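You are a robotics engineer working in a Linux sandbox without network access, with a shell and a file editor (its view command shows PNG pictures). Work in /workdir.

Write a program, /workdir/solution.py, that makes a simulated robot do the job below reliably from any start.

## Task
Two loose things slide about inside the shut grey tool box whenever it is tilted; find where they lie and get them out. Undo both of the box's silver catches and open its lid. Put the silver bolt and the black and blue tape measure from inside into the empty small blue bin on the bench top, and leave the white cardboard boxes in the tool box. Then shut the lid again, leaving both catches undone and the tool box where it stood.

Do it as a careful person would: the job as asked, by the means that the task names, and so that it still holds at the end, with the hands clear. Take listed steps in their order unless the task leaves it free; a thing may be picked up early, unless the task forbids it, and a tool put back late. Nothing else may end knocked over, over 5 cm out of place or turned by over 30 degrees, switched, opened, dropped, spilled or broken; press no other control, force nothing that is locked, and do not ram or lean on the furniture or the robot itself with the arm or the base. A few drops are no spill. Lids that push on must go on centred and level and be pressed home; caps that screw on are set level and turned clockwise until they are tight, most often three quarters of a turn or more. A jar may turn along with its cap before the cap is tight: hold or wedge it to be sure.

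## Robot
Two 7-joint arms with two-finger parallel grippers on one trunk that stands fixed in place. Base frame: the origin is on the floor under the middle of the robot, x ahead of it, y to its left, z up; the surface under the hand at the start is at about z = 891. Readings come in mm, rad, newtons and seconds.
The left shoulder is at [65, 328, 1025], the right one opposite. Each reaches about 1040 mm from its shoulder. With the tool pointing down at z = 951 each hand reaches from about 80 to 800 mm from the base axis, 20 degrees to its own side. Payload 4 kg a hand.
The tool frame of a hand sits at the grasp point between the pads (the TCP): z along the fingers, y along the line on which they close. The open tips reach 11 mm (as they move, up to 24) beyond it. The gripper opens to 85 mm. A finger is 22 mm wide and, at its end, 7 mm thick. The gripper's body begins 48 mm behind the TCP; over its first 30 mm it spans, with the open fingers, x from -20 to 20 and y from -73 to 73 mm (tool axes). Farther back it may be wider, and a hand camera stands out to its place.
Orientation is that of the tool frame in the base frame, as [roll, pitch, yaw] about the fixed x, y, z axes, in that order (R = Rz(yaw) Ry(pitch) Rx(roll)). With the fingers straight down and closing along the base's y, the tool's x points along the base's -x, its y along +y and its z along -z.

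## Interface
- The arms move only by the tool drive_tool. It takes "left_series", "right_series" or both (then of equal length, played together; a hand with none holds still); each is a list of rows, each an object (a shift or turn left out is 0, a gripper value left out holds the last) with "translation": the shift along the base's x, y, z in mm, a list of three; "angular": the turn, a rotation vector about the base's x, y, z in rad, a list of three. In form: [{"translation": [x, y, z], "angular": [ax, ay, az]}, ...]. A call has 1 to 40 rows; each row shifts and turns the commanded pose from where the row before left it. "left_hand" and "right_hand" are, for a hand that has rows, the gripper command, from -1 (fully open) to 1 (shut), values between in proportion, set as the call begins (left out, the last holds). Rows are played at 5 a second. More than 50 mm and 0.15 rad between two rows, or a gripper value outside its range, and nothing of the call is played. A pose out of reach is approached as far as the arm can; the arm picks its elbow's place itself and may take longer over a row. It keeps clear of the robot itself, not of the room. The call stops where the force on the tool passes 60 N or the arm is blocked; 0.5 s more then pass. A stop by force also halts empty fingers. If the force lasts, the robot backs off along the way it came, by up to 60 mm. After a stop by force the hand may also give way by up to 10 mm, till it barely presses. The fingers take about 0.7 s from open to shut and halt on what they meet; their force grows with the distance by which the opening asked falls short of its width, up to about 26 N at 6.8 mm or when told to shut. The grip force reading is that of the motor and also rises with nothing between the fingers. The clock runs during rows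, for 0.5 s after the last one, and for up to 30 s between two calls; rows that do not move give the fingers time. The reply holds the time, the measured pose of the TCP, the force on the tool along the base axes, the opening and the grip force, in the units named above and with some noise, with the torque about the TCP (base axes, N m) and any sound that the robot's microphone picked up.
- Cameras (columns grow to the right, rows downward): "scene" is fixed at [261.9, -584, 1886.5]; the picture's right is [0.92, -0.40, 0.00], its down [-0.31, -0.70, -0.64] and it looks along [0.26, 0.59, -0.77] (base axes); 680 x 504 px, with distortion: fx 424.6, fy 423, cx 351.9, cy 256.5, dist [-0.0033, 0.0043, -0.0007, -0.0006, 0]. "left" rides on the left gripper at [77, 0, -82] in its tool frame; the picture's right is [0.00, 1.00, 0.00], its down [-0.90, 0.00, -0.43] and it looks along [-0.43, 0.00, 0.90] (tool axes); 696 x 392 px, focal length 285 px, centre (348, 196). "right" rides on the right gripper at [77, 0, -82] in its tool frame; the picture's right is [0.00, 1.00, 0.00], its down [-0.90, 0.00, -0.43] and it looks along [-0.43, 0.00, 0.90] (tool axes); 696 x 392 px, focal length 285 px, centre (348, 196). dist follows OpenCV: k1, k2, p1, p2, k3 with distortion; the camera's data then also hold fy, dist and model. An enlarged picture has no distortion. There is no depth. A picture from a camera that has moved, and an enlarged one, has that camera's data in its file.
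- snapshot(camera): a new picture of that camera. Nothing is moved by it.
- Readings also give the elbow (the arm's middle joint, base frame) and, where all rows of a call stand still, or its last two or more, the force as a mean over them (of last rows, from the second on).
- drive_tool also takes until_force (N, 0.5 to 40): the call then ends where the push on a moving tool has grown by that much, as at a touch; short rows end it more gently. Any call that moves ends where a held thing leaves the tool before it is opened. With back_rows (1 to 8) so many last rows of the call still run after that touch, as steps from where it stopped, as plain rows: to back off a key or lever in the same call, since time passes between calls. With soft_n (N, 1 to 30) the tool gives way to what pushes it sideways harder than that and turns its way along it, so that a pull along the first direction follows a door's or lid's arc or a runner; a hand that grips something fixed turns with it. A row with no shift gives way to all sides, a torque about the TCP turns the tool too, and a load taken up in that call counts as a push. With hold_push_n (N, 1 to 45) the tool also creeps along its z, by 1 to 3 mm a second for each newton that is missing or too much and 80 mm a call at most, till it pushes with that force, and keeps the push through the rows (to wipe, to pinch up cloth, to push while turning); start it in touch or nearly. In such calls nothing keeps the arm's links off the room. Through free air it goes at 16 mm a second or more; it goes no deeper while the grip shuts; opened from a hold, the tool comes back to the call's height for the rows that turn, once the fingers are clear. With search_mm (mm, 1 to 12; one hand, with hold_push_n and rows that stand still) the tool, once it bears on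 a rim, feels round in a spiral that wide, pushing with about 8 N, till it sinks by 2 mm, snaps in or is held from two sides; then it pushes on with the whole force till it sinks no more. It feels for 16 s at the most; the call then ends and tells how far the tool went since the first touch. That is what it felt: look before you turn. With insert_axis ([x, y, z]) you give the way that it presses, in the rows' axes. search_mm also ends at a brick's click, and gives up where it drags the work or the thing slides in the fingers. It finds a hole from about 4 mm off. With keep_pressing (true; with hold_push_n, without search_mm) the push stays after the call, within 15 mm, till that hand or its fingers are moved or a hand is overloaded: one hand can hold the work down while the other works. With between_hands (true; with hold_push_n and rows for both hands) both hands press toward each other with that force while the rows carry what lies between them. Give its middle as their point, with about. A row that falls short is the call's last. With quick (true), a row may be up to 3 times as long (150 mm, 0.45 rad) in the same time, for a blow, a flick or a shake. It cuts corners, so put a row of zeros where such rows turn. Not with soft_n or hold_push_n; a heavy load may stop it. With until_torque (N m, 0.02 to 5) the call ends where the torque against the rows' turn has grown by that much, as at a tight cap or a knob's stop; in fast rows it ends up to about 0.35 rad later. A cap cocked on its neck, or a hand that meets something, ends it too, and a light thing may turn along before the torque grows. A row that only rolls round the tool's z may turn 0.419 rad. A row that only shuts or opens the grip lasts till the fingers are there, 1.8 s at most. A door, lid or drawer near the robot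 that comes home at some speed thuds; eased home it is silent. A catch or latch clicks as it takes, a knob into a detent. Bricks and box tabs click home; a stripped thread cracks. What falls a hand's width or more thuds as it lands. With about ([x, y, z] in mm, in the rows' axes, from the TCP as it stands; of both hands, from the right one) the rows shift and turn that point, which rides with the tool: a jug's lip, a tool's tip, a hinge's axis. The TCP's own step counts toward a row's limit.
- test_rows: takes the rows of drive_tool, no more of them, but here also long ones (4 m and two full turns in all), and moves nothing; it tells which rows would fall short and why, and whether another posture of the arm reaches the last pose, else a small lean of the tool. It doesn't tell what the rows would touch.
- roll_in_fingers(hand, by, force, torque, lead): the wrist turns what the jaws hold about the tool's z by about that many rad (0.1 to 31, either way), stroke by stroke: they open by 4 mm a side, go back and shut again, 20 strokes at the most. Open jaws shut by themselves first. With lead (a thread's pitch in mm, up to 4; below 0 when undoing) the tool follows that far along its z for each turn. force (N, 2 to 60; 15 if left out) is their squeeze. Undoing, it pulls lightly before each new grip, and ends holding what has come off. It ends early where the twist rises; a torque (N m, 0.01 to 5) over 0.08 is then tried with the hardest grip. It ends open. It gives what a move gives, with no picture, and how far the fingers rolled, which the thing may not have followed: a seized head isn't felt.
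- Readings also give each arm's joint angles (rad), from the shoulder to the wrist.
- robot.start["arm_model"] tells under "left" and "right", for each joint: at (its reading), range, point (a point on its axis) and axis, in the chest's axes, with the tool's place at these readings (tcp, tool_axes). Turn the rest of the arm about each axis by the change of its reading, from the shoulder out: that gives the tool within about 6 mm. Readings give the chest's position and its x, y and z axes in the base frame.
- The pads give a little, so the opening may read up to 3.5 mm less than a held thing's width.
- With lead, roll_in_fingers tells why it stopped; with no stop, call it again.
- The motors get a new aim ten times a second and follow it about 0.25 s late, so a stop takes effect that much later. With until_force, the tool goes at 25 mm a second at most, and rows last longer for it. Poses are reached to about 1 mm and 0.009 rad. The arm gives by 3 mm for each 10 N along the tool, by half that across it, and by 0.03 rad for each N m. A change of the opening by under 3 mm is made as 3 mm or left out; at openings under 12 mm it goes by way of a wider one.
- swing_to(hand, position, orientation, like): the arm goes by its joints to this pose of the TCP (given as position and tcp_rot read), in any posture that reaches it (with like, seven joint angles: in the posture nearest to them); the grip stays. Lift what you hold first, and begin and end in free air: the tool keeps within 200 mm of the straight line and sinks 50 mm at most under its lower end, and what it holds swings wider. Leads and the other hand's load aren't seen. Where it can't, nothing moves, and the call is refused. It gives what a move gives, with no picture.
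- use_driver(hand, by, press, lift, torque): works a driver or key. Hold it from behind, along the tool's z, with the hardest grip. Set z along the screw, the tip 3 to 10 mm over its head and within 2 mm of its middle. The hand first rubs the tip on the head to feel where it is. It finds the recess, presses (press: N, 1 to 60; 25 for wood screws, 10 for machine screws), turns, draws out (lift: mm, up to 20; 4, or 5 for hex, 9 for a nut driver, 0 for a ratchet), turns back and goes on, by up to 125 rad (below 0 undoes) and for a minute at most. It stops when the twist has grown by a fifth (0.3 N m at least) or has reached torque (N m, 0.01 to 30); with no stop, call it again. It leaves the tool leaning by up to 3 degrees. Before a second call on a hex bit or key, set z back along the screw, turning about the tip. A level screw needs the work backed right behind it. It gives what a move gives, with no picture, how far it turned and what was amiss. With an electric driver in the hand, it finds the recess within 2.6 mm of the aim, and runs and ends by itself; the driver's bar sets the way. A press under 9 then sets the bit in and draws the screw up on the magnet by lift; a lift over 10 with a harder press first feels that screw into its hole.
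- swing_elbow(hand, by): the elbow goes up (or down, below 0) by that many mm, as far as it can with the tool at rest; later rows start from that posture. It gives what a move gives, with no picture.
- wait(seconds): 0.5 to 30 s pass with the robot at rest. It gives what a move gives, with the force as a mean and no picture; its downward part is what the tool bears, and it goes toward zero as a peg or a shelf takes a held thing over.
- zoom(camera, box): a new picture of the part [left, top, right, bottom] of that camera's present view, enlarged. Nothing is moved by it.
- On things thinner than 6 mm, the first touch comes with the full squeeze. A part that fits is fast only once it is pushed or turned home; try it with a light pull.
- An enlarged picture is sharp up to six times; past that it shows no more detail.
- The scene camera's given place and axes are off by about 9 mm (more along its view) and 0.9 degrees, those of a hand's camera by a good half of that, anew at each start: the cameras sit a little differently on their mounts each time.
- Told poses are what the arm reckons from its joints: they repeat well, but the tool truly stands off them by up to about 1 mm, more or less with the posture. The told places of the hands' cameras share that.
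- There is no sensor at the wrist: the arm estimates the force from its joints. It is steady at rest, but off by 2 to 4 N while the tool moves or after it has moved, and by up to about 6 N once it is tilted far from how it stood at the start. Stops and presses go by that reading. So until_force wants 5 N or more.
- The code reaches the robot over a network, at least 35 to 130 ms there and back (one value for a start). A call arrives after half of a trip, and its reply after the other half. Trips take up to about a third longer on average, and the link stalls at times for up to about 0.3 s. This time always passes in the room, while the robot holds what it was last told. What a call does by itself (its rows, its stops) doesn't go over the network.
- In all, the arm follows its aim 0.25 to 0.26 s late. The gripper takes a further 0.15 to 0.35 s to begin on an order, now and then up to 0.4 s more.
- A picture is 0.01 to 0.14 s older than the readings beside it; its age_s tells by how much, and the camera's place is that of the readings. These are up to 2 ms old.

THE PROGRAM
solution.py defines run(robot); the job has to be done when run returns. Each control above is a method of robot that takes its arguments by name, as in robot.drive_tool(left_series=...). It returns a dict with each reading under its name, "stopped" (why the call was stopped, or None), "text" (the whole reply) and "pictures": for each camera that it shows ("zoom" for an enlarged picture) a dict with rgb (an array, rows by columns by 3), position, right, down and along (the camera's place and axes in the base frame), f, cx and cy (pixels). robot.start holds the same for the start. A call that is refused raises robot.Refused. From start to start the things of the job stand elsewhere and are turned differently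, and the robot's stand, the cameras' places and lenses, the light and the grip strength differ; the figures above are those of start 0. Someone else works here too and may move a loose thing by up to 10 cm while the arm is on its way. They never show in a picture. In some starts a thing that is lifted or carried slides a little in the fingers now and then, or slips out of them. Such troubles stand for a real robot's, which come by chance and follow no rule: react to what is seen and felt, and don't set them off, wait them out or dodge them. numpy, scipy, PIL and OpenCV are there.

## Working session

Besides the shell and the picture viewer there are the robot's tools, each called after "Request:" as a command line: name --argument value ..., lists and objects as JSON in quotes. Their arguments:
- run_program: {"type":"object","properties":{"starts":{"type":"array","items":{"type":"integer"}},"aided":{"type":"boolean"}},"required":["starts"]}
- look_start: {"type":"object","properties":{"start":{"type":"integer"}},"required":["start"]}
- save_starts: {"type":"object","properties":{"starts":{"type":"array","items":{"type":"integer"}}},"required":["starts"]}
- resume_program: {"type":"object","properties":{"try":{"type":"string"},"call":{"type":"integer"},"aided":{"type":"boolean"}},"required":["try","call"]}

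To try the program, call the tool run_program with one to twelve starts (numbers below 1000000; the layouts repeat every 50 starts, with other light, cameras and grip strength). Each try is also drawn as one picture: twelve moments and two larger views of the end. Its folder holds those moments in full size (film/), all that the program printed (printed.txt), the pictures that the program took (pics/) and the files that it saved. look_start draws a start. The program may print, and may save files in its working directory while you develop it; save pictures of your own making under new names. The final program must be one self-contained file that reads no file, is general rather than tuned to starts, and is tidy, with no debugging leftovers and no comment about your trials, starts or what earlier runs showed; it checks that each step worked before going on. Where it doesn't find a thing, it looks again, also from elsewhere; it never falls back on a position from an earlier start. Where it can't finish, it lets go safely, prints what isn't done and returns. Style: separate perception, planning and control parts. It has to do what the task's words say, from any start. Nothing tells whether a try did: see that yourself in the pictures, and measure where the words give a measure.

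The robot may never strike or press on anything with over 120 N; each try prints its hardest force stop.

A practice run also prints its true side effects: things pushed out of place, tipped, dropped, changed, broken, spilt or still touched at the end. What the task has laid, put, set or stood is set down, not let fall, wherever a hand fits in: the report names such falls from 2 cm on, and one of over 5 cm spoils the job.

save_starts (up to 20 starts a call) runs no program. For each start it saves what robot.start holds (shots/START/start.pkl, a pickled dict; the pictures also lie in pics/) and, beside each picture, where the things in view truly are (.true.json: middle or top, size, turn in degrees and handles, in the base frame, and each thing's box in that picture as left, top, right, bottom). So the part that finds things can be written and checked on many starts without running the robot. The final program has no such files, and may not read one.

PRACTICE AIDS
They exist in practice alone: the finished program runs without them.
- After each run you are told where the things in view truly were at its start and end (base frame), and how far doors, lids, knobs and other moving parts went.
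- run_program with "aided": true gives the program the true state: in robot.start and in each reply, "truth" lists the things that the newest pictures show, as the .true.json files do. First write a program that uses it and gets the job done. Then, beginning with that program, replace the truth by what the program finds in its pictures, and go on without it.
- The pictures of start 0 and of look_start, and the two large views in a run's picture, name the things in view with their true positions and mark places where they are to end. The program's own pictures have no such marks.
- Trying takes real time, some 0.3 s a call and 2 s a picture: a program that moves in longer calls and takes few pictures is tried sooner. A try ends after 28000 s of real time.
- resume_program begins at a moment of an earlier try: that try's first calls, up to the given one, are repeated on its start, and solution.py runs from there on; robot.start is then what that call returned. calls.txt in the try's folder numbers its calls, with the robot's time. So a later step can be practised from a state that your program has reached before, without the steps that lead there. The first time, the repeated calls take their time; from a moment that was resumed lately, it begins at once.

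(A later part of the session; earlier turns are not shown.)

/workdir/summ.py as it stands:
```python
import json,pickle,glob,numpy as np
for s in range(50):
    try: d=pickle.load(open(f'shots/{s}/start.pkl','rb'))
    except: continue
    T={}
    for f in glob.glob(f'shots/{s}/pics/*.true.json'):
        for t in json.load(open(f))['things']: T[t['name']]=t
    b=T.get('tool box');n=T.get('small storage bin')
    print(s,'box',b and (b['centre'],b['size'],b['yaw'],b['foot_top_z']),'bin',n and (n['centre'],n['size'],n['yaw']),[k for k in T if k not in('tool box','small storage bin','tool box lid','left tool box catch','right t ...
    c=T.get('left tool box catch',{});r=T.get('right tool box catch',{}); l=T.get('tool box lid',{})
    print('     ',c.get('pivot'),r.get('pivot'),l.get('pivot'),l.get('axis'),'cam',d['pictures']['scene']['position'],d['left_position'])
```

```bash
cd /workdir; sed -i 's/for s in range(50)/for s in range(40,200)/' summ.py; python3 summ.py; python3 -c "
from PIL import Image
im=Image.new('RGB',(680*3,504*2))
for i,s in enumerate([20,27,70,77,17,9]):
    im.paste(Image.open(f'shots/{s}/pics/000_scene.png'),(680*(i%3),504*(i//3)))
im.save(f'm1.png')
"
```

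```text
40 box ([603.0, 150.0, 954.0], [400.0, 215.0, 127.0], -90.0, [891.0, 1018.0]) bin ([431.0, -249.0, 966.0], [200.0, 300.0, 150.0], -176.0) []
      [494.0, 260.0, 985.0] [494.0, 40.0, 985.0] [707.0, 150.0, 1015.0] [0.0, 1.0, 0.0] cam [ 289.1 -567.7 1862.5] [373.7, 335.4, 1129.2]
41 box ([603.0, 200.0, 954.0], [400.0, 215.0, 127.0], -90.0, [891.0, 1018.0]) bin ([418.0, -336.0, 966.0], [200.0, 300.0, 150.0], -171.0) []
      [494.0, 310.0, 985.0] [494.0, 90.0, 985.0] [707.0, 200.0, 1015.0] [0.0, 1.0, 0.0] cam [   8.6 -932.3 2019.5] [373.9, 335.6, 1129.2]
42 box ([653.0, 150.0, 954.0], [400.0, 215.0, 127.0], -90.0, [891.0, 1018.0]) bin ([498.0, -338.0, 966.0], [200.0, 300.0, 150.0], -177.0) []
      [544.0, 260.0, 985.0] [544.0, 40.0, 985.0] [757.0, 150.0, 1015.0] [0.0, 1.0, 0.0] cam [ 217.8  655.2 2152.9] [373.3, 334.8, 1129.8]
43 box ([553.0, 150.0, 954.0], [400.0, 215.0, 127.0], -90.0, [891.0, 1018.0]) bin ([345.0, -378.0, 966.0], [200.0, 300.0, 150.0], 175.0) []
      [444.0, 260.0, 985.0] [444.0, 40.0, 985.0] [657.0, 150.0, 1015.0] [0.0, 1.0, 0.0] cam [-145.4  455.9 1633.6] [373.8, 335.4, 1129.3]
44 box ([603.0, 200.0, 954.0], [400.0, 215.0, 127.0], -90.0, [891.0, 1018.0]) bin ([402.0, -222.0, 966.0], [200.0, 300.0, 150.0], -14.0) []
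      [494.0, 310.0, 985.0] [494.0, 90.0, 985.0] [707.0, 200.0, 1015.0] [0.0, 1.0, 0.0] cam [ 590.5 -648.7 1822.3] [373.6, 335.6, 1129.9]
45 box ([553.0, 200.0, 954.0], [400.0, 215.0, 127.0], -90.0, [891.0, 1018.0]) bin ([356.0, -390.0, 966.0], [200.0, 300.0, 150.0], -159.0) []
      [444.0, 310.0, 985.0] [444.0, 90.0, 985.0] [657.0, 200.0, 1015.0] [0.0, 1.0, 0.0] cam [ 229.4 -647.8 1946.3] [373.5, 335.3, 1129.5]
46 box ([603.0, 150.0, 954.0], [400.0, 215.0, 127.0], -90.0, [891.0, 1018.0]) bin ([424.0, -249.0, 966.0], [200.0, 300.0, 150.0], 172.0) []
      [494.0, 260.0, 985.0] [494.0, 40.0, 985.0] [707.0, 150.0, 1015.0] [0.0, 1.0, 0.0] cam [ 444.9 -559.8 1894.6] [373.8, 335.1, 1129.4]
47 box ([603.0, 200.0, 954.0], [400.0, 215.0, 127.0], -90.0, [891.0, 1018.0]) bin ([434.0, -171.0, 966.0], [200.0, 300.0, 150.0], 175.0) []
      [494.0, 310.0, 985.0] [494.0, 90.0, 985.0] [707.0, 200.0, 1015.0] [0.0, 1.0, 0.0] cam [ 412.9  615.9 1816.9] [373.5, 335.0, 1129.0]
48 box ([653.0, 200.0, 954.0], [400.0, 215.0, 127.0], -90.0, [891.0, 1018.0]) bin ([452.0, -358.0, 966.0], [200.0, 300.0, 150.0], 10.0) []
      [544.0, 310.0, 985.0] [544.0, 90.0, 985.0] [757.0, 200.0, 1015.0] [0.0, 1.0, 0.0] cam [ 422.8 -722.5 1870.7] [373.6, 335.5, 1129.5]
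49 box None bin ([400.0, -289.0, 966.0], [200.0, 300.0, 150.0], -11.0) []
      [494.0, 360.0, 985.0] [494.0, 140.0, 985.0] [707.0, 250.0, 1015.0] [0.0, 1.0, 0.0] cam [  66.9  631.4 1995.4] [211.9, 640.0, 1129.3]
55 box None bin ([379.0, -175.0, 966.0], [200.0, 300.0, 150.0], 0.0) []
      [494.0, 360.0, 985.0] [494.0, 140.0, 985.0] [707.0, 250.0, 1015.0] [0.0, 1.0, 0.0] cam [ -34.3  596.6 1931. ] [206.9, 643.3, 1129.4]
59 box None bin ([419.0, -169.0, 966.0], [200.0, 300.0, 150.0], -5.0) []
      [494.0, 360.0, 985.0] [494.0, 140.0, 985.0] [707.0, 250.0, 1015.0] [0.0, 1.0, 0.0] cam [ 342.   868.3 1880.3] [196.5, 642.0, 1129.4]
70 box ([639.0, 215.0, 954.0], [400.0, 215.0, 127.0], -45.0, [891.0, 1018.0]) bin ([789.0, -242.0, 966.0], [200.0, 300.0, 150.0], -128.0) []
      [484.0, 215.0, 985.0] [640.0, 60.0, 985.0] [712.0, 288.0, 1015.0] [-0.71, 0.71, 0.0] cam [1119.4 -582.3 1736.4] [373.8, 335.3, 1129.7]
77 box ([285.0, 639.0, 954.0], [400.0, 215.0, 127.0], -45.0, [891.0, 1018.0]) bin ([530.0, 126.0, 966.0], [200.0, 300.0, 150.0], 37.0) []
      [130.0, 640.0, 985.0] [286.0, 484.0, 985.0] [359.0, 712.0, 1015.0] [-0.71, 0.71, 0.0] cam [ 837.2 -801.1 1921.2] [62.1, 672.7, 1129.3]
120 box ([639.0, 215.0, 954.0], [400.0, 215.0, 127.0], -45.0, [891.0, 1018.0]) bin ([789.0, -242.0, 966.0], [200.0, 300.0, 150.0], -128.0) []
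      [484.0, 215.0, 985.0] [640.0, 60.0, 985.0] [712.0, 288.0, 1015.0] [-0.71, 0.71, 0.0] cam [1046.8 -675.6 1702.4] [373.9, 336.0, 1129.5]
127 box ([285.0, 639.0, 954.0], [400.0, 215.0, 127.0], -45.0, [891.0, 1018.0]) bin ([530.0, 126.0, 966.0], [200.0, 300.0, 150.0], 37.0) []
      [130.0, 640.0, 985.0] [286.0, 484.0, 985.0] [359.0, 712.0, 1015.0] [-0.71, 0.71, 0.0] cam [ 743.4 -230.1 2003.4] [62.0, 673.2, 1129.4]
```

View /workdir/m1.png

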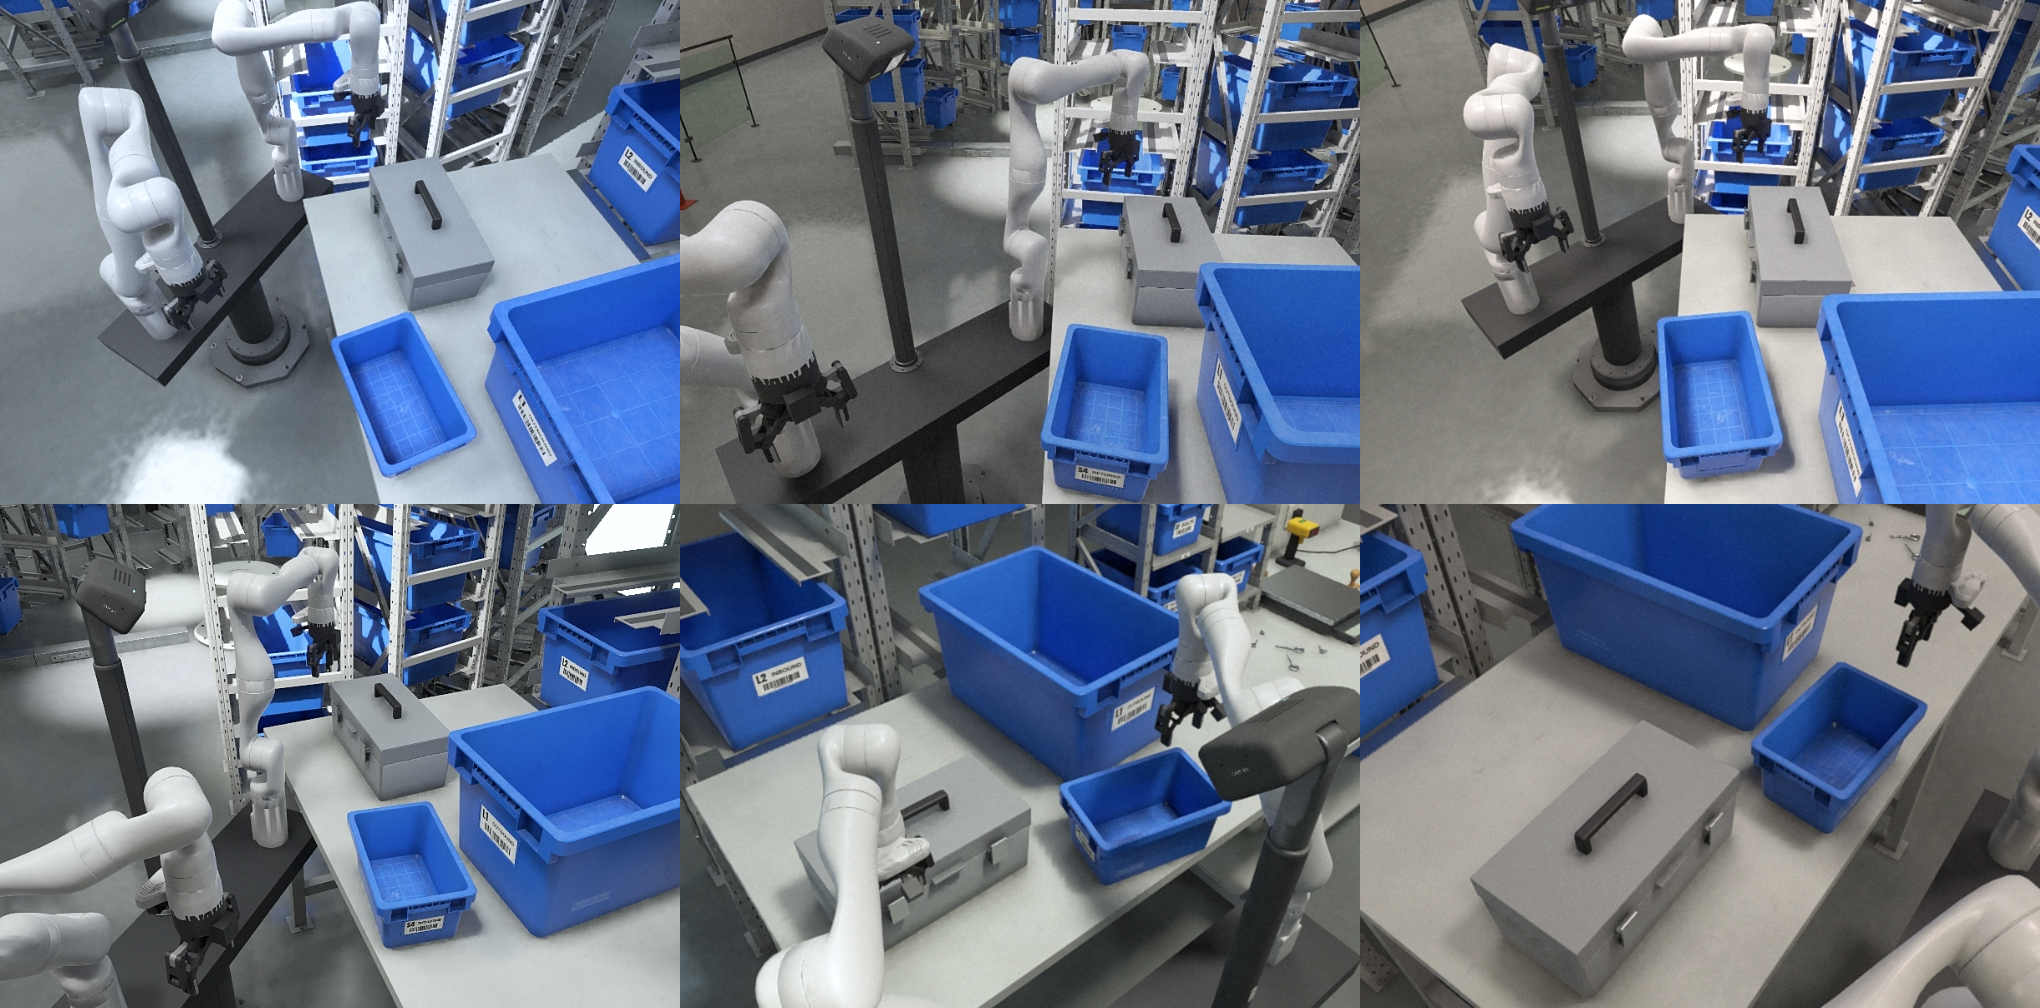

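```bash
mkdir -p /workdir/dev; cd /workdir; cat > dev/lib0.py <<'E'
import numpy as np, cv2, pickle, time
from scipy.spatial.transform import Rotation as Rot
def rotv(v): return Rot.from_rotvec(v).as_matrix()
def frame(z, x):
    z=np.array(z,float); z/=np.linalg.norm(z); x=np.array(x,float); x-=z*(x@z); x/=np.linalg.norm(x)
    return np.column_stack([x,np.cross(z,x),z])
DOWN=frame([0,0,-1],[-1,0,0])
def tilt(pitch=0,yaw=0,roll=0):
    # pitch>0: fingers point forward (+x)
    return rotv([0,0,np.radians(yaw)])@rotv([0,-np.radians(pitch),0])@DOWN@rotv([0,0,np.radians(roll)])
class Rb:
    def __init__(s,robot):
        s.r=robot; s.last=robot.start; s.n=0
    def pose(s,h):
        return np.array(s.last[h+'_position'],float), Rot.from_euler('xyz',s.last[h+'_tcp_rot']).as_matrix()
    def take(s,rep):
        s.last={**s.last,**rep}; return rep
    def rows(s,h,poses,step=40,astep=0.12):
        p,R=s.pose(h); rows=[]
        for q,Q in poses:
            q=p if q is None else np.array(q,float); Q=R if Q is None else Q
            w=Rot.from_matrix(Q@R.T).as_rotvec(); d=q-p
            n=int(max(1,np.ceil(np.linalg.norm(d)/step),np.ceil(np.linalg.norm(w)/astep)))
            rows+=[{'translation':(d/n).tolist(),'angular':(w/n).tolist()}]*n
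            p,R=q,Q
        return rows
    def path(s,h,poses,grip=None,step=40,astep=0.12,tag='',still=0,**kw):
        rows=s.rows(h,poses,step,astep)+[{}]*still
        for i in range(0,len(rows),40):
            a={h+'_series':rows[i:i+40],**kw}
            if grip is not None: a[h+'_hand']=grip
            rep=s.take(s.r.drive_tool(**a))
            if rep['stopped']: break
        s.say(h,tag,rep)
        return rep
    def say(s,h,tag,rep):
        print(tag,h,'t',rep.get('clock'),rep[h+'_position'],rep[h+'_tcp_rot'],'F',rep[h+'_ft_force'],'T',rep[h+'_ft_torque'],'gap',rep[h+'_finger_gap'],rep[h+'_finger_force'],'stop',rep['stopped'],[ (k,v) for k,v in rep.items() if 'sound' in k or 'hear' in k])
    def go(s,h,p=None,R=None,**kw): return s.path(h,[(p,R)],**kw)
    def grip(s,h,g,n=4,tag='grip'):
        rep=s.take(s.r.drive_tool(**{h+'_series':[{}]*n,h+'_hand':g})); s.say(h,tag,rep); return rep
    def snap(s,cam,name=None):
        rep=s.r.snapshot(camera=cam)
        if name: pickle.dump(rep,open(name+'.pkl','wb'))
        return rep
    def truth(s,cam='scene'):
        rep=s.snap(cam); T={t['name']:t for t in rep.get('truth',[])}
        print({k:(t.get('now'),t['centre']) for k,t in T.items()})
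        return T
E
cat > dev/e1.py <<'E'
def run(robot):
    b=Rb(robot)
    print(robot.start.get('truth'))
    rep=b.go('left',[450,260,1120],tilt(0))
    print(rep['text']); print(rep.keys(), rep['pictures'].keys())
    b.snap('left')
    b.go('left',[470,260,1040],tilt(40))
    b.snap('left')
    b.go('left',[470,150,1040],tilt(40))
    b.snap('left')
    b.go('left',[450,150,1100],tilt(0))
    b.go('left',[470,400,1100],tilt(30,-80))
    b.go('left',[500,400,1020],tilt(50,-80))
    rep=b.snap('left')
    print(rep['text'])
    robot.zoom(camera='left',box=[260,130,460,280])
    b.go('left',[400,300,1200],tilt(0,0))
    b.go('right',[400,-50,1250],tilt(64,90))
    b.snap('right')
    robot.zoom(camera='right',box=[220,70,480,290])
    b.go('left',[400,300,1200],tilt(0,-90),grip=1)
    robot.zoom(camera='right',box=[220,70,480,290])
E
cat dev/lib0.py dev/e1.py > solution.py
```

```text
(no output)
```

Request:
run_program --starts '[0]' --aided true

```text
start 0: the program ran to its end; ended at 23 s after 17 calls; force stops 0; side effects: none; picture: runs/004_start0/film.png
truly, at the start (base frame, mm): left tool box catch middle [534.0, 260.0, 1009.0], turned to 0.0 degrees (shut 0.0, open 80.0); right tool box catch middle [534.0, 40.0, 1009.0], turned to 0.0 degrees (shut 0.0, open 80.0); tool box lid middle [648.0, 150.0, 1057.0], turned to -0.0 degrees (shut 0.0, open 105.0); small storage bin middle [479.0, -338.0, 966.0], turned 177.0 degrees; tool box middle [653.0, 150.0, 954.0], turned -90.0 degrees
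truly, at the end (base frame, mm): left tool box catch middle [534.0, 260.0, 1009.0], turned to 0.0 degrees (shut 0.0, open 80.0); right tool box catch middle [534.0, 40.0, 1009.0], turned to 0.0 degrees (shut 0.0, open 80.0); tool box lid middle [648.0, 150.0, 1057.0], turned to -0.0 degrees (shut 0.0, open 105.0); small storage bin middle [479.0, -338.0, 966.0], turned 177.0 degrees; tool box middle [653.0, 150.0, 954.0], turned -90.0 degrees
truly, parts that move: left tool box catch turns from 0 (shut) to 80 (open) degrees: 0 at the start, 0 to 0 on the way, 0 at the end; right tool box catch turns from 0 (shut) to 80 (open) degrees: 0 at the start, 0 to 0 on the way, 0 at the end; tool box lid turns from 0 (shut) to 105 (open) degrees: -0 at the start, -0 to -0 on the way, -0 at the end
, {'name': 'tool box', 'centre': [653.0, 150.0, 954.0], 'size': [400.0, 215.0, 127.0], 'yaw': -90.0, 'tilt': 0, 'foot_top_z': [891.0, 1018.0]}]
 left t 1.3 [450.0, 259.7, 1119.5] [-3.142, 0.0, 3.14] F [-1.5, 1.6, -1.3] T [-0.17, -0.26, 0.08] gap 85.2 0.0 stop None []
clock: 1.3
left_position: [450.0, 259.7, 1119.5]
left_tcp_rot: [-3.142, 0.0, 3.14]
left_ft_force: [-1.5, 1.6, -1.3]
left_ft_torque: [-0.17, -0.26, 0.08]
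left_finger_gap: 85.2
left_finger_force: 0.0
left_joint angles: [2.368, -0.552, 1.56, 1.429, 0.557, 1.696, 2.412]
left_elbow: [222.0, 472.1, 1385.8]
right_position: [374.0, -335.8, 1129.6]
right_tcp_rot: [3.141, 0.002, 3.14]
right_ft_force: [0.5, 0.1, -1.1]
right_ft_torque: [0.05, 0.11, 0.08]
right_finger_gap: 85.2
right_finger_force: 0.2
right_joint angles: [-1.229, 0.44, -1.775, 1.567, 0.433, 1.658, 2.615]
right_elbow: [106.0, -498.1, 1408.0]
left joints allow a turn about the tool's z of: [1.047, -5.934]
chest position: [-0.2, 0.2, 1024.8]
chest axes: [[1.0, -0.0001, 0.0], [0.0001, 1.0, 0.0], [0.0, 0.0, 1.0]]
dict_keys(['stopped', 'text', 'clock', 'left_position', 'left_tcp_rot', 'left_ft_force', 'left_ft_torque', 'left_finger_gap', 'left_finger_force', 'left_joint angles', 'left_elbow', 'right_position', 'right_tcp_rot', 'right_ft_force', 'right_ft_torque', 'right_finger_gap', 'right_finger_force', 'right_joint angles', 'right_elbow', "left joints allow a turn about the tool's z of", 'chest position', 'chest axes', 'truth', 'pictures']) dict_keys([])
 left t 3.2 [469.8, 261.4, 1041.0] [3.14, 0.698, -3.141] F [-0.8, -1.1, -0.4] T [0.18, -0.27, -0.04] gap 85.2 0.0 stop None []
 left t 5.2 [470.0, 150.5, 1040.1] [3.141, 0.7, 3.14] F [-0.1, -2.0, 0.1] T [0.35, -0.15, 0.02] gap 85.2 0.0 stop None []
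 left t 7.3 [449.6, 148.9, 1100.0] [-3.136, 0.0, 3.138] F [-1.2, 0.5, 0.8] T [0.02, -0.24, 0.1] gap 85.2 0.1 stop None []
 left t 12.2 [464.9, 338.2, 1100.0] [-3.065, 0.407, 2.117] F [0.7, 1.7, -0.6] T [-0.17, 0.02, 0.12] gap 85.2 0.1 stop None []
 left t 13.7 [466.2, 340.1, 1096.6] [-3.063, 0.419, 2.108] F [-0.3, -0.2, 0.6] T [0.15, -0.12, 0.3] gap 85.2 0.1 stop None []
taken
 left t 17.1 [400.6, 300.0, 1199.2] [3.14, 0.011, 3.14] F [-0.1, 0.0, -1.3] T [0.11, 0.01, 0.13] gap 85.2 0.1 stop None []
 right t 20.9 [400.1, -49.2, 1250.1] [3.135, 1.117, -1.576] F [4.4, -2.4, 3.1] T [-0.17, -0.08, 0.25] gap 85.2 0.2 stop None []
 left t 23.1 [400.1, 299.9, 1199.0] [3.136, 0.002, 2.323] F [-0.1, -0.5, -1.0] T [0.28, -0.08, -0.07] gap 0.0 18.5 stop None []
```

```bash
cd /workdir; ls runs/004_start0 runs/004_start0/pics; cat runs/004_start0/calls.txt | cut -c1-200; cat > dev/mont.py <<'E'
import sys
from PIL import Image, ImageDraw
out=sys.argv[1]; nc=int(sys.argv[2]); fs=sys.argv[3:]
ims=[Image.open(f).convert('RGB') for f in fs]
w=max(i.width for i in ims); h=max(i.height for i in ims)
im=Image.new('RGB',(w*nc,h*((len(ims)+nc-1)//nc)))
for k,i in enumerate(ims):
    ImageDraw.Draw(i).text((3,3),'/'.join(fs[k].split('/')[-3:]),fill=(255,255,0))
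    im.paste(i,(w*(k%nc),h*(k//nc)))
im.save(out); print(im.size)
E
python3 dev/mont.py m.png 2 $(ls runs/004_start0/pics/*.png | grep -v 000_)
```

```text
runs/004_start0:
calls.txt
film
film.png
pics
printed.txt
solution.py

runs/004_start0/pics:
000_left.json
000_left.png
000_right.json
000_right.png
000_scene.json
000_scene.png
002_left.json
002_left.png
004_left.json
004_left.png
007_left.json
007_left.png
012_left.json
012_left.png
013_zoom.json
013_zoom.png
017_right.json
017_right.png
018_zoom.json
018_zoom.png
020_zoom.json
020_zoom.png
1 1.3 s drive_tool
2 1.4 s snapshot
3 3.2 s drive_tool
4 3.3 s snapshot
5 5.2 s drive_tool
6 5.3 s snapshot
7 7.3 s drive_tool
8 12.2 s drive_tool
9 13.7 s drive_tool
10 13.8 s snapshot
11 13.8 s zoom
12 17.1 s drive_tool
13 20.9 s drive_tool
14 20.9 s snapshot
15 21.0 s zoom
16 23.1 s drive_tool
17 23.2 s zoom
(1392, 1568)
```

View /workdir/m.png

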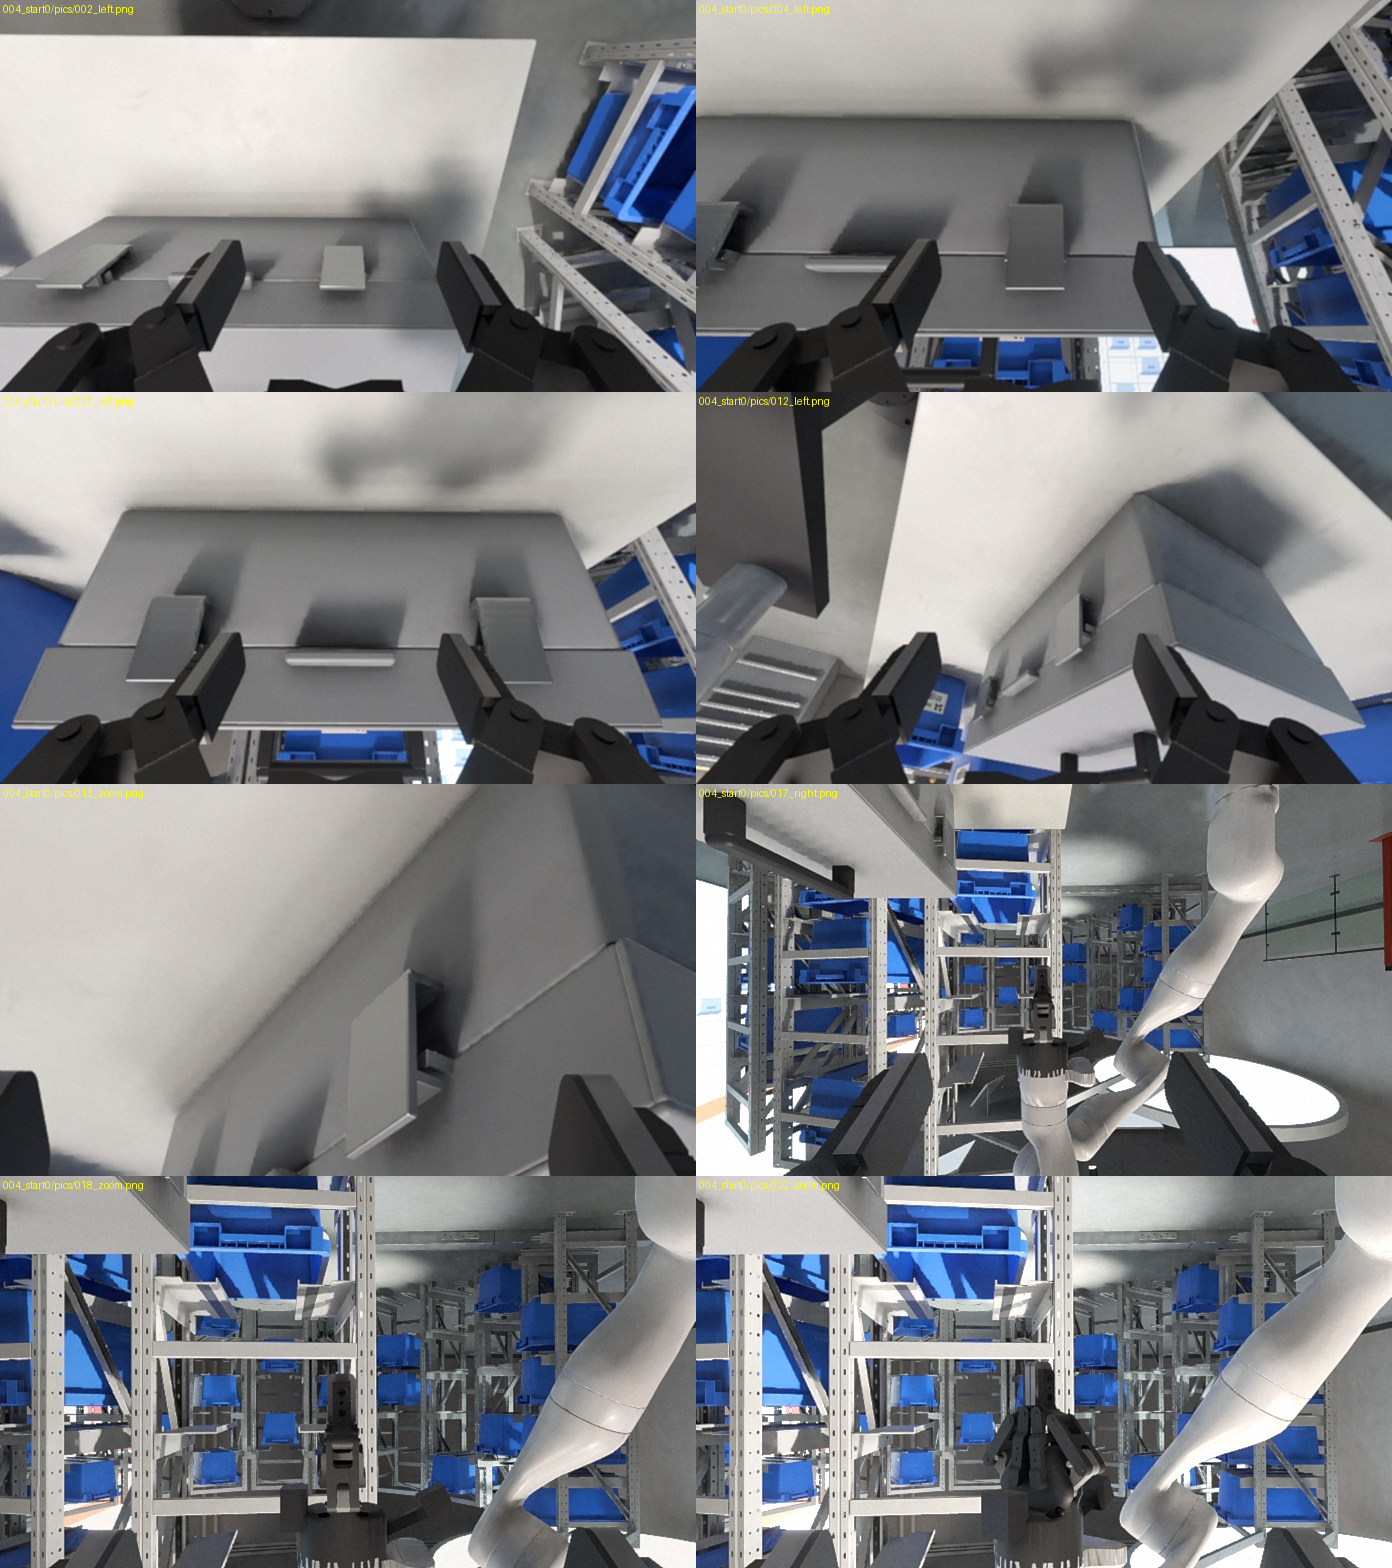

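```bash
cd /workdir; cat > dev/cam.py <<'E'
import json,numpy as np,cv2
def load(f):
    c=json.load(open(f.replace('.png','.json')))
    for k in('position','right','down','along'): c[k]=np.array(c[k])
    c['rgb']=cv2.imread(f)[:,:,::-1].copy(); return c
def ray(c,u,v): return c['along']+c['right']*(u-c['cx'])/c['f']+c['down']*(v-c['cy'])/c.get('fy',c['f'])
def hit(c,u,v,ax,val):
    r=ray(c,u,v); return c['position']+r*(val-c['position'][ax])/r[ax]
def proj(c,P):
    d=np.asarray(P,float)-c['position']; z=d@c['along']
    return np.stack([c['cx']+c['f']*(d@c['right'])/z,c['cy']+c.get('fy',c['f'])*(d@c['down'])/z],-1)
def tri(obs):
    A=np.zeros((3,3));b=np.zeros(3)
    for c,u,v in obs:
        r=ray(c,u,v);r/=np.linalg.norm(r);M=np.eye(3)-np.outer(r,r);A+=M;b+=M@c['position']
    return np.linalg.solve(A,b)
E
python3 - <<'E'
import sys; sys.path.insert(0,'dev')
from cam import *
np.set_printoptions(precision=1,suppress=True)
D='runs/004_start0/pics/'
a=load(D+'002_left.png');b=load(D+'004_left.png');c=load(D+'007_left.png')
print('catch top L',tri([(a,320,290),(b,1007-696,289),(c,506,683-392)]),tri([(a,365,290),(b,1063-696,290),(c,552,683-392)]))
print('catch bot',tri([(a,325,246),(b,1010-696,204),(c,477,597-392)]),tri([(a,362,246),(b,1062-696,204),(c,528,598-392)]))
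print('box foot',tri([(a,408,219),(b,1130-696,121),(c,561,513-392)]),tri([(a,107,216),(c,126,510-392)]))
print('lid top',tri([(a,459,329),(c,662,727-392)]))
for n,p in dict(lidtopR=(13,725),lidtopL=(662,727),seamR=(46,648),seamL=(633,650),bodyR=(60,645),bodyL=(620,648)).items(): print(n,hit(c,p[0],p[1]-392,0,545))
for n,p in dict(tabR=(286,659),tabL=(395,660),tabL2=(395,667)).items(): print(n,hit(c,p[0],p[1]-392,0,529))
E
cat > dev/e2.py <<'E'
def run(robot):
    b=Rb(robot)
    T={t['name']:t for t in robot.start['truth']}
    for nm in('left','right'):
        pv=np.array(T[nm+' tool box catch']['pivot'])
        def at(a,r=np.array([-14,0,42.])): return pv+rotv([0,-np.radians(a),0])@r
        def tcp(a,pitch):
            R=tilt(pitch); return at(a)-R[:,2]*14,R
        p,R=tcp(0,35)
        b.go('left',p-R[:,2]*60,R,grip=-0.45)
        b.go('left',p,R,step=15,tag='at')
        b.grip('left',0.25)
        b.snap('left')
        for a in (10,20,30,45,60,75):
            b.path('left',[tcp(a,35+a*0.2)],step=4,tag=f'a{a}')
        b.truth('left')
        b.grip('left',-0.45)
        p,R=b.pose('left')
        b.go('left',p-R[:,2]*60+[0,0,30],R)
        b.truth('left')
    pv=np.array(T['tool box lid']['pivot'])
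    def at(a,r=np.array([-226,0,8.])): return pv+rotv([0,np.radians(a),0])@r
    def tcp(a,pitch):
        R=tilt(pitch); return at(a)-R[:,2]*9,R
    p,R=tcp(0,65)
    b.go('left',p-R[:,2]*50,R,grip=-1)
    b.snap('left')
    b.go('left',p,R,step=15,tag='at')
    b.grip('left',-0.55)
    b.snap('left')
    for a in range(5,45,5):
        b.path('left',[tcp(a,65-a*0.15)],step=10,tag=f'a{a}')
    b.truth('left')
    b.truth('scene')
E
cat dev/lib0.py dev/e2.py > solution.py
```

```text
catch top L [ 529.9  239.4 1036.2] [ 534.   271.8 1035.2]
catch bot [532.2 237.3 980.6] [532.7 271.9 980.7]
box foot [553.1 333.9 894.5] [543.2 -32.2 899.9]
lid top [ 547.5  338.5 1059. ]
lidtopR [ 545.   -48.6 1057.9]
lidtopL [ 545.   335.1 1059.2]
seamR [ 545.   -49.  1012.1]
seamL [ 545.   336.8 1013.9]
bodyR [ 545.   -40.6 1010.1]
bodyL [ 545.   328.8 1012.6]
tabR [ 529.   113.4 1022.4]
tabL [ 529.   177.9 1023. ]
tabL2 [ 529.   177.7 1027.1]
```

Request:
run_program --starts '[0]' --aided true

```text
start 0: the program ran to its end; ended at 53 s after 43 calls; force stops 0; side effects: tool box lid is still touched; picture: runs/005_start0/film.png
truly, at the start (base frame, mm): left tool box catch middle [534.0, 260.0, 1009.0], turned to 0.0 degrees (shut 0.0, open 80.0); right tool box catch middle [534.0, 40.0, 1009.0], turned to 0.0 degrees (shut 0.0, open 80.0); tool box lid middle [648.0, 150.0, 1057.0], turned to -0.0 degrees (shut 0.0, open 105.0); small storage bin middle [479.0, -338.0, 966.0], turned 177.0 degrees; tool box middle [653.0, 150.0, 954.0], turned -90.0 degrees
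truly, at the end (base frame, mm): left tool box catch middle [519.0, 262.0, 980.0], turned to 78.7 degrees (shut 0.0, open 80.0); right tool box catch middle [514.0, 42.0, 986.0], turned to 65.2 degrees (shut 0.0, open 80.0); tool box lid middle [699.0, 149.0, 1118.0], turned to 40.5 degrees (shut 0.0, open 105.0); bolt middle [647.0, 100.0, 904.0], turned -91.0 degrees; small storage bin middle [479.0, -338.0, 966.0], turned 177.0 degrees; tape measure middle [648.0, 192.0, 928.0], turned -91.0 degrees; tool box middle [651.0, 150.0, 954.0], turned -91.0 degrees; box of long screws middle [650.0, 286.0, 921.0], turned -91.0 degrees; box of short screws middle [651.0, 14.0, 921.0], turned -91.0 degrees
truly, parts that move: left tool box catch turns from 0 (shut) to 80 (open) degrees: 0 at the start, 0 to 78.7 on the way, 78.7 at the end; right tool box catch turns from 0 (shut) to 80 (open) degrees: 0 at the start, 0 to 65.2 on the way, 65.2 at the end; tool box lid turns from 0 (shut) to 105 (open) degrees: -0 at the start, -0 to 40.5 on the way, 40.5 at the end
46.0, 41.8, 1060.7] [3.14, 0.88, -3.129] F [0.3, -0.7, 0.4] T [0.25, -0.13, -0.21] gap 61.6 0.0 stop None []
{'left tool box catch': (78.5, [518.0, 259.0, 980.0]), 'right tool box catch': (65.0, [515.0, 39.0, 986.0]), 'tool box lid': (-0.0, [645.0, 148.0, 1057.0]), 'small storage bin': (None, [479.0, -338.0, 966.0]), 'tool box': (None, [651.0, 148.0, 954.0])}
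 left t 41.3 [477.6, 150.1, 1047.0] [3.136, 1.131, 3.138] F [-0.1, -1.6, -1.0] T [0.26, -0.54, -0.1] gap 85.2 0.1 stop None []
at left t 42.9 [523.4, 150.5, 1027.0] [3.142, 1.136, 3.138] F [-0.7, -2.3, 0.7] T [0.14, -0.25, 0.01] gap 85.2 0.2 stop None []
grip left t 44.6 [522.1, 148.1, 1027.3] [3.14, 1.136, 3.137] F [-1.0, -3.2, -0.4] T [0.13, -0.33, -0.69] gap 70.0 12.5 stop None []
a5 left t 45.6 [523.7, 148.2, 1044.2] [3.134, 1.117, 3.13] F [-1.7, -7.6, -4.0] T [0.38, -0.39, -0.47] gap 70.0 13.2 stop None []
a10 left t 46.8 [527.8, 150.3, 1066.0] [3.133, 1.108, 3.128] F [-2.6, -5.8, -1.9] T [0.68, -0.29, -0.23] gap 70.0 12.6 stop None []
a15 left t 47.8 [532.7, 150.5, 1085.5] [3.127, 1.099, 3.128] F [-2.8, -5.3, -1.8] T [0.63, -0.22, -0.18] gap 70.0 13.2 stop None []
a20 left t 48.7 [540.0, 150.4, 1104.3] [-3.14, 1.079, -3.138] F [-2.0, -6.5, -1.9] T [0.55, -0.22, -0.7] gap 70.0 12.9 stop None []
a25 left t 49.6 [548.2, 150.2, 1121.7] [-3.136, 1.068, -3.131] F [-1.1, -4.8, -2.9] T [0.72, -0.25, -0.4] gap 70.0 12.9 stop None []
a30 left t 50.6 [558.1, 150.3, 1139.0] [3.139, 1.058, -3.138] F [1.1, -6.3, -4.2] T [0.54, -0.24, -0.28] gap 70.0 13.2 stop None []
a35 left t 52.1 [569.8, 150.1, 1155.6] [-3.138, 1.038, -3.138] F [3.0, -6.9, -4.9] T [0.48, -0.22, -0.31] gap 70.0 15.4 stop None []
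a40 left t 53.0 [580.9, 150.0, 1169.6] [3.141, 1.03, 3.14] F [2.7, -6.2, -4.8] T [0.52, -0.15, -0.31] gap 70.0 14.7 stop None []
{'left tool box catch': (78.7, [519.0, 262.0, 980.0]), 'right tool box catch': (65.2, [514.0, 42.0, 986.0]), 'tool box lid': (40.4, [698.0, 149.0, 1118.0]), 'small storage bin': (None, [479.0, -338.0, 966.0]), 'tool box': (None, [651.0, 150.0, 954.0])}
{'left tool box catch': (78.7, [519.0, 262.0, 980.0]), 'right tool box catch': (65.2, [514.0, 42.0, 986.0]), 'tool box lid': (40.5, [699.0, 149.0, 1118.0]), 'bolt': (None, [647.0, 100.0, 904.0]), 'small storage bin': (None, [479.0, -338.0, 966.0]), 'tape measure': (None, [648.0, 192.0, 928.0]), 'tool box': (None, [651.0, 150.0, 954.0]), 'box of long screws': (None, [650.0, 286.0, 921.0]), 'box of short screws': (None, [651.0, 14.0, 921.0])}
```

```bash
cd /workdir; head -27 runs/005_start0/printed.txt | cut -c1-220; python3 dev/mont.py m.png 2 $(ls runs/005_start0/pics/*.png | grep -v 000_ | sed -n '1p;2p;7,10p')
```

```text
 left t 1.8 [486.9, 259.6, 1087.6] [3.136, 0.606, 3.142] F [-1.1, 0.5, -0.5] T [0.06, -0.23, -0.22] gap 62.4 0.2 stop None []
at left t 3.3 [522.0, 260.0, 1039.8] [3.141, 0.614, 3.136] F [-1.0, -1.0, -0.6] T [0.13, -0.26, 0.01] gap 62.4 0.1 stop None []
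grip left t 5.3 [521.6, 259.4, 1039.4] [-3.14, 0.614, 3.136] F [-0.8, -2.7, -0.1] T [-0.08, -0.17, -0.03] gap 36.0 15.1 stop None []
a10 left t 6.5 [516.7, 259.5, 1037.2] [-3.129, 0.653, -3.14] F [0.8, -2.9, 6.0] T [0.1, -0.1, -0.31] gap 36.0 14.5 stop None []
a20 left t 7.6 [506.6, 259.3, 1030.5] [3.138, 0.684, 3.14] F [-4.1, -2.9, 8.5] T [0.1, -0.26, -0.27] gap 36.0 14.7 stop None []
a30 left t 8.6 [501.4, 259.3, 1025.2] [-3.14, 0.71, -3.142] F [-3.9, -5.1, 7.4] T [0.34, -0.26, -0.23] gap 36.0 14.9 stop None []
a45 left t 9.9 [495.3, 259.6, 1013.8] [-3.136, 0.766, -3.141] F [-2.1, -6.7, 3.6] T [0.22, -0.39, -0.17] gap 36.0 14.2 stop None []
a60 left t 11.3 [491.7, 260.0, 1004.1] [3.136, 0.826, 3.14] F [7.0, -6.7, 1.0] T [0.02, -0.09, -0.22] gap 36.0 14.8 stop None []
a75 left t 12.6 [490.1, 260.4, 993.2] [-3.136, 0.88, -3.135] F [6.8, -7.4, 4.3] T [0.08, -0.12, -0.21] gap 36.0 14.4 stop None []
{'left tool box catch': (78.2, [519.0, 261.0, 980.0]), 'right tool box catch': (0.0, [533.0, 41.0, 1009.0]), 'tool box lid': (-0.0, [647.0, 151.0, 1057.0]), 'small storage bin': (None, [479.0, -338.0, 966.0]), 'tool box'
grip left t 15.1 [490.1, 260.4, 993.2] [-3.136, 0.878, -3.135] F [0.3, -1.4, 1.5] T [0.27, 0.08, -0.09] gap 61.6 0.1 stop None []
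 left t 17.4 [440.4, 264.1, 1056.8] [3.14, 0.864, -3.136] F [0.7, -1.0, -0.9] T [0.29, -0.25, -0.24] gap 61.6 0.1 stop None []
{'left tool box catch': (78.2, [519.0, 261.0, 980.0]), 'right tool box catch': (0.0, [533.0, 41.0, 1009.0]), 'tool box lid': (-0.0, [647.0, 151.0, 1057.0]), 'small storage bin': (None, [479.0, -338.0, 966.0]), 'tool box'
 left t 20.0 [488.2, 39.5, 1088.7] [3.14, 0.609, 3.14] F [0.1, -1.1, -0.6] T [0.25, -0.17, -0.05] gap 61.6 0.0 stop None []
at left t 21.7 [521.3, 41.2, 1038.3] [3.14, 0.615, -3.138] F [-0.7, -1.0, 1.5] T [0.35, -0.16, -0.1] gap 61.6 0.1 stop None []
grip left t 24.2 [522.1, 40.0, 1038.3] [3.141, 0.616, -3.138] F [2.2, -2.6, 0.5] T [0.16, -0.35, -0.45] gap 39.1 25.8 stop None []
a10 left t 25.5 [518.4, 41.0, 1038.0] [-3.136, 0.656, -3.138] F [8.5, -1.0, 4.7] T [0.14, -0.33, -0.15] gap 39.1 25.3 stop None []
a20 left t 26.8 [510.5, 41.2, 1036.7] [-3.138, 0.693, -3.138] F [15.4, -0.1, 10.2] T [0.3, 0.96, -0.34] gap 39.1 26.2 stop None []
a30 left t 28.2 [503.4, 41.0, 1032.0] [-3.126, 0.724, -3.124] F [10.0, 5.4, 29.1] T [0.03, -0.78, -0.15] gap 39.6 25.7 stop None []
a45 left t 30.2 [485.1, 36.2, 999.5] [3.128, 0.737, 3.121] F [-2.3, -0.8, 4.3] T [0.09, -0.2, 0.01] gap 36.0 15.0 stop None []
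a60 left t 31.2 [488.5, 38.0, 1001.4] [3.131, 0.811, 3.126] F [-4.6, -4.1, 0.1] T [-0.03, -0.08, -0.44] gap 36.0 14.6 stop None []
a75 left t 32.3 [488.9, 38.4, 992.6] [-3.135, 0.876, -3.136] F [-4.2, -6.0, 2.8] T [0.05, -0.02, -0.41] gap 36.0 15.0 stop None []
{'left tool box catch': (78.5, [518.0, 259.0, 980.0]), 'right tool box catch': (64.8, [515.0, 39.0, 986.0]), 'tool box lid': (-0.0, [645.0, 148.0, 1057.0]), 'small storage bin': (None, [479.0, -338.0, 966.0]), 'tool box'
grip left t 35.5 [489.3, 36.5, 992.7] [3.138, 0.88, -3.129] F [0.1, -0.9, 0.8] T [0.23, -0.03, -0.09] gap 61.6 0.0 stop None []
 left t 36.7 [446.0, 41.8, 1060.7] [3.14, 0.88, -3.129] F [0.3, -0.7, 0.4] T [0.25, -0.13, -0.21] gap 61.6 0.0 stop None []
{'left tool box catch': (78.5, [518.0, 259.0, 980.0]), 'right tool box catch': (65.0, [515.0, 39.0, 986.0]), 'tool box lid': (-0.0, [645.0, 148.0, 1057.0]), 'small storage bin': (None, [479.0, -338.0, 966.0]), 'tool box'
 left t 41.3 [477.6, 150.1, 1047.0] [3.136, 1.131, 3.138] F [-0.1, -1.6, -1.0] T [0.26, -0.54, -0.1] gap 85.2 0.1 stop None []
(1392, 1512)
```

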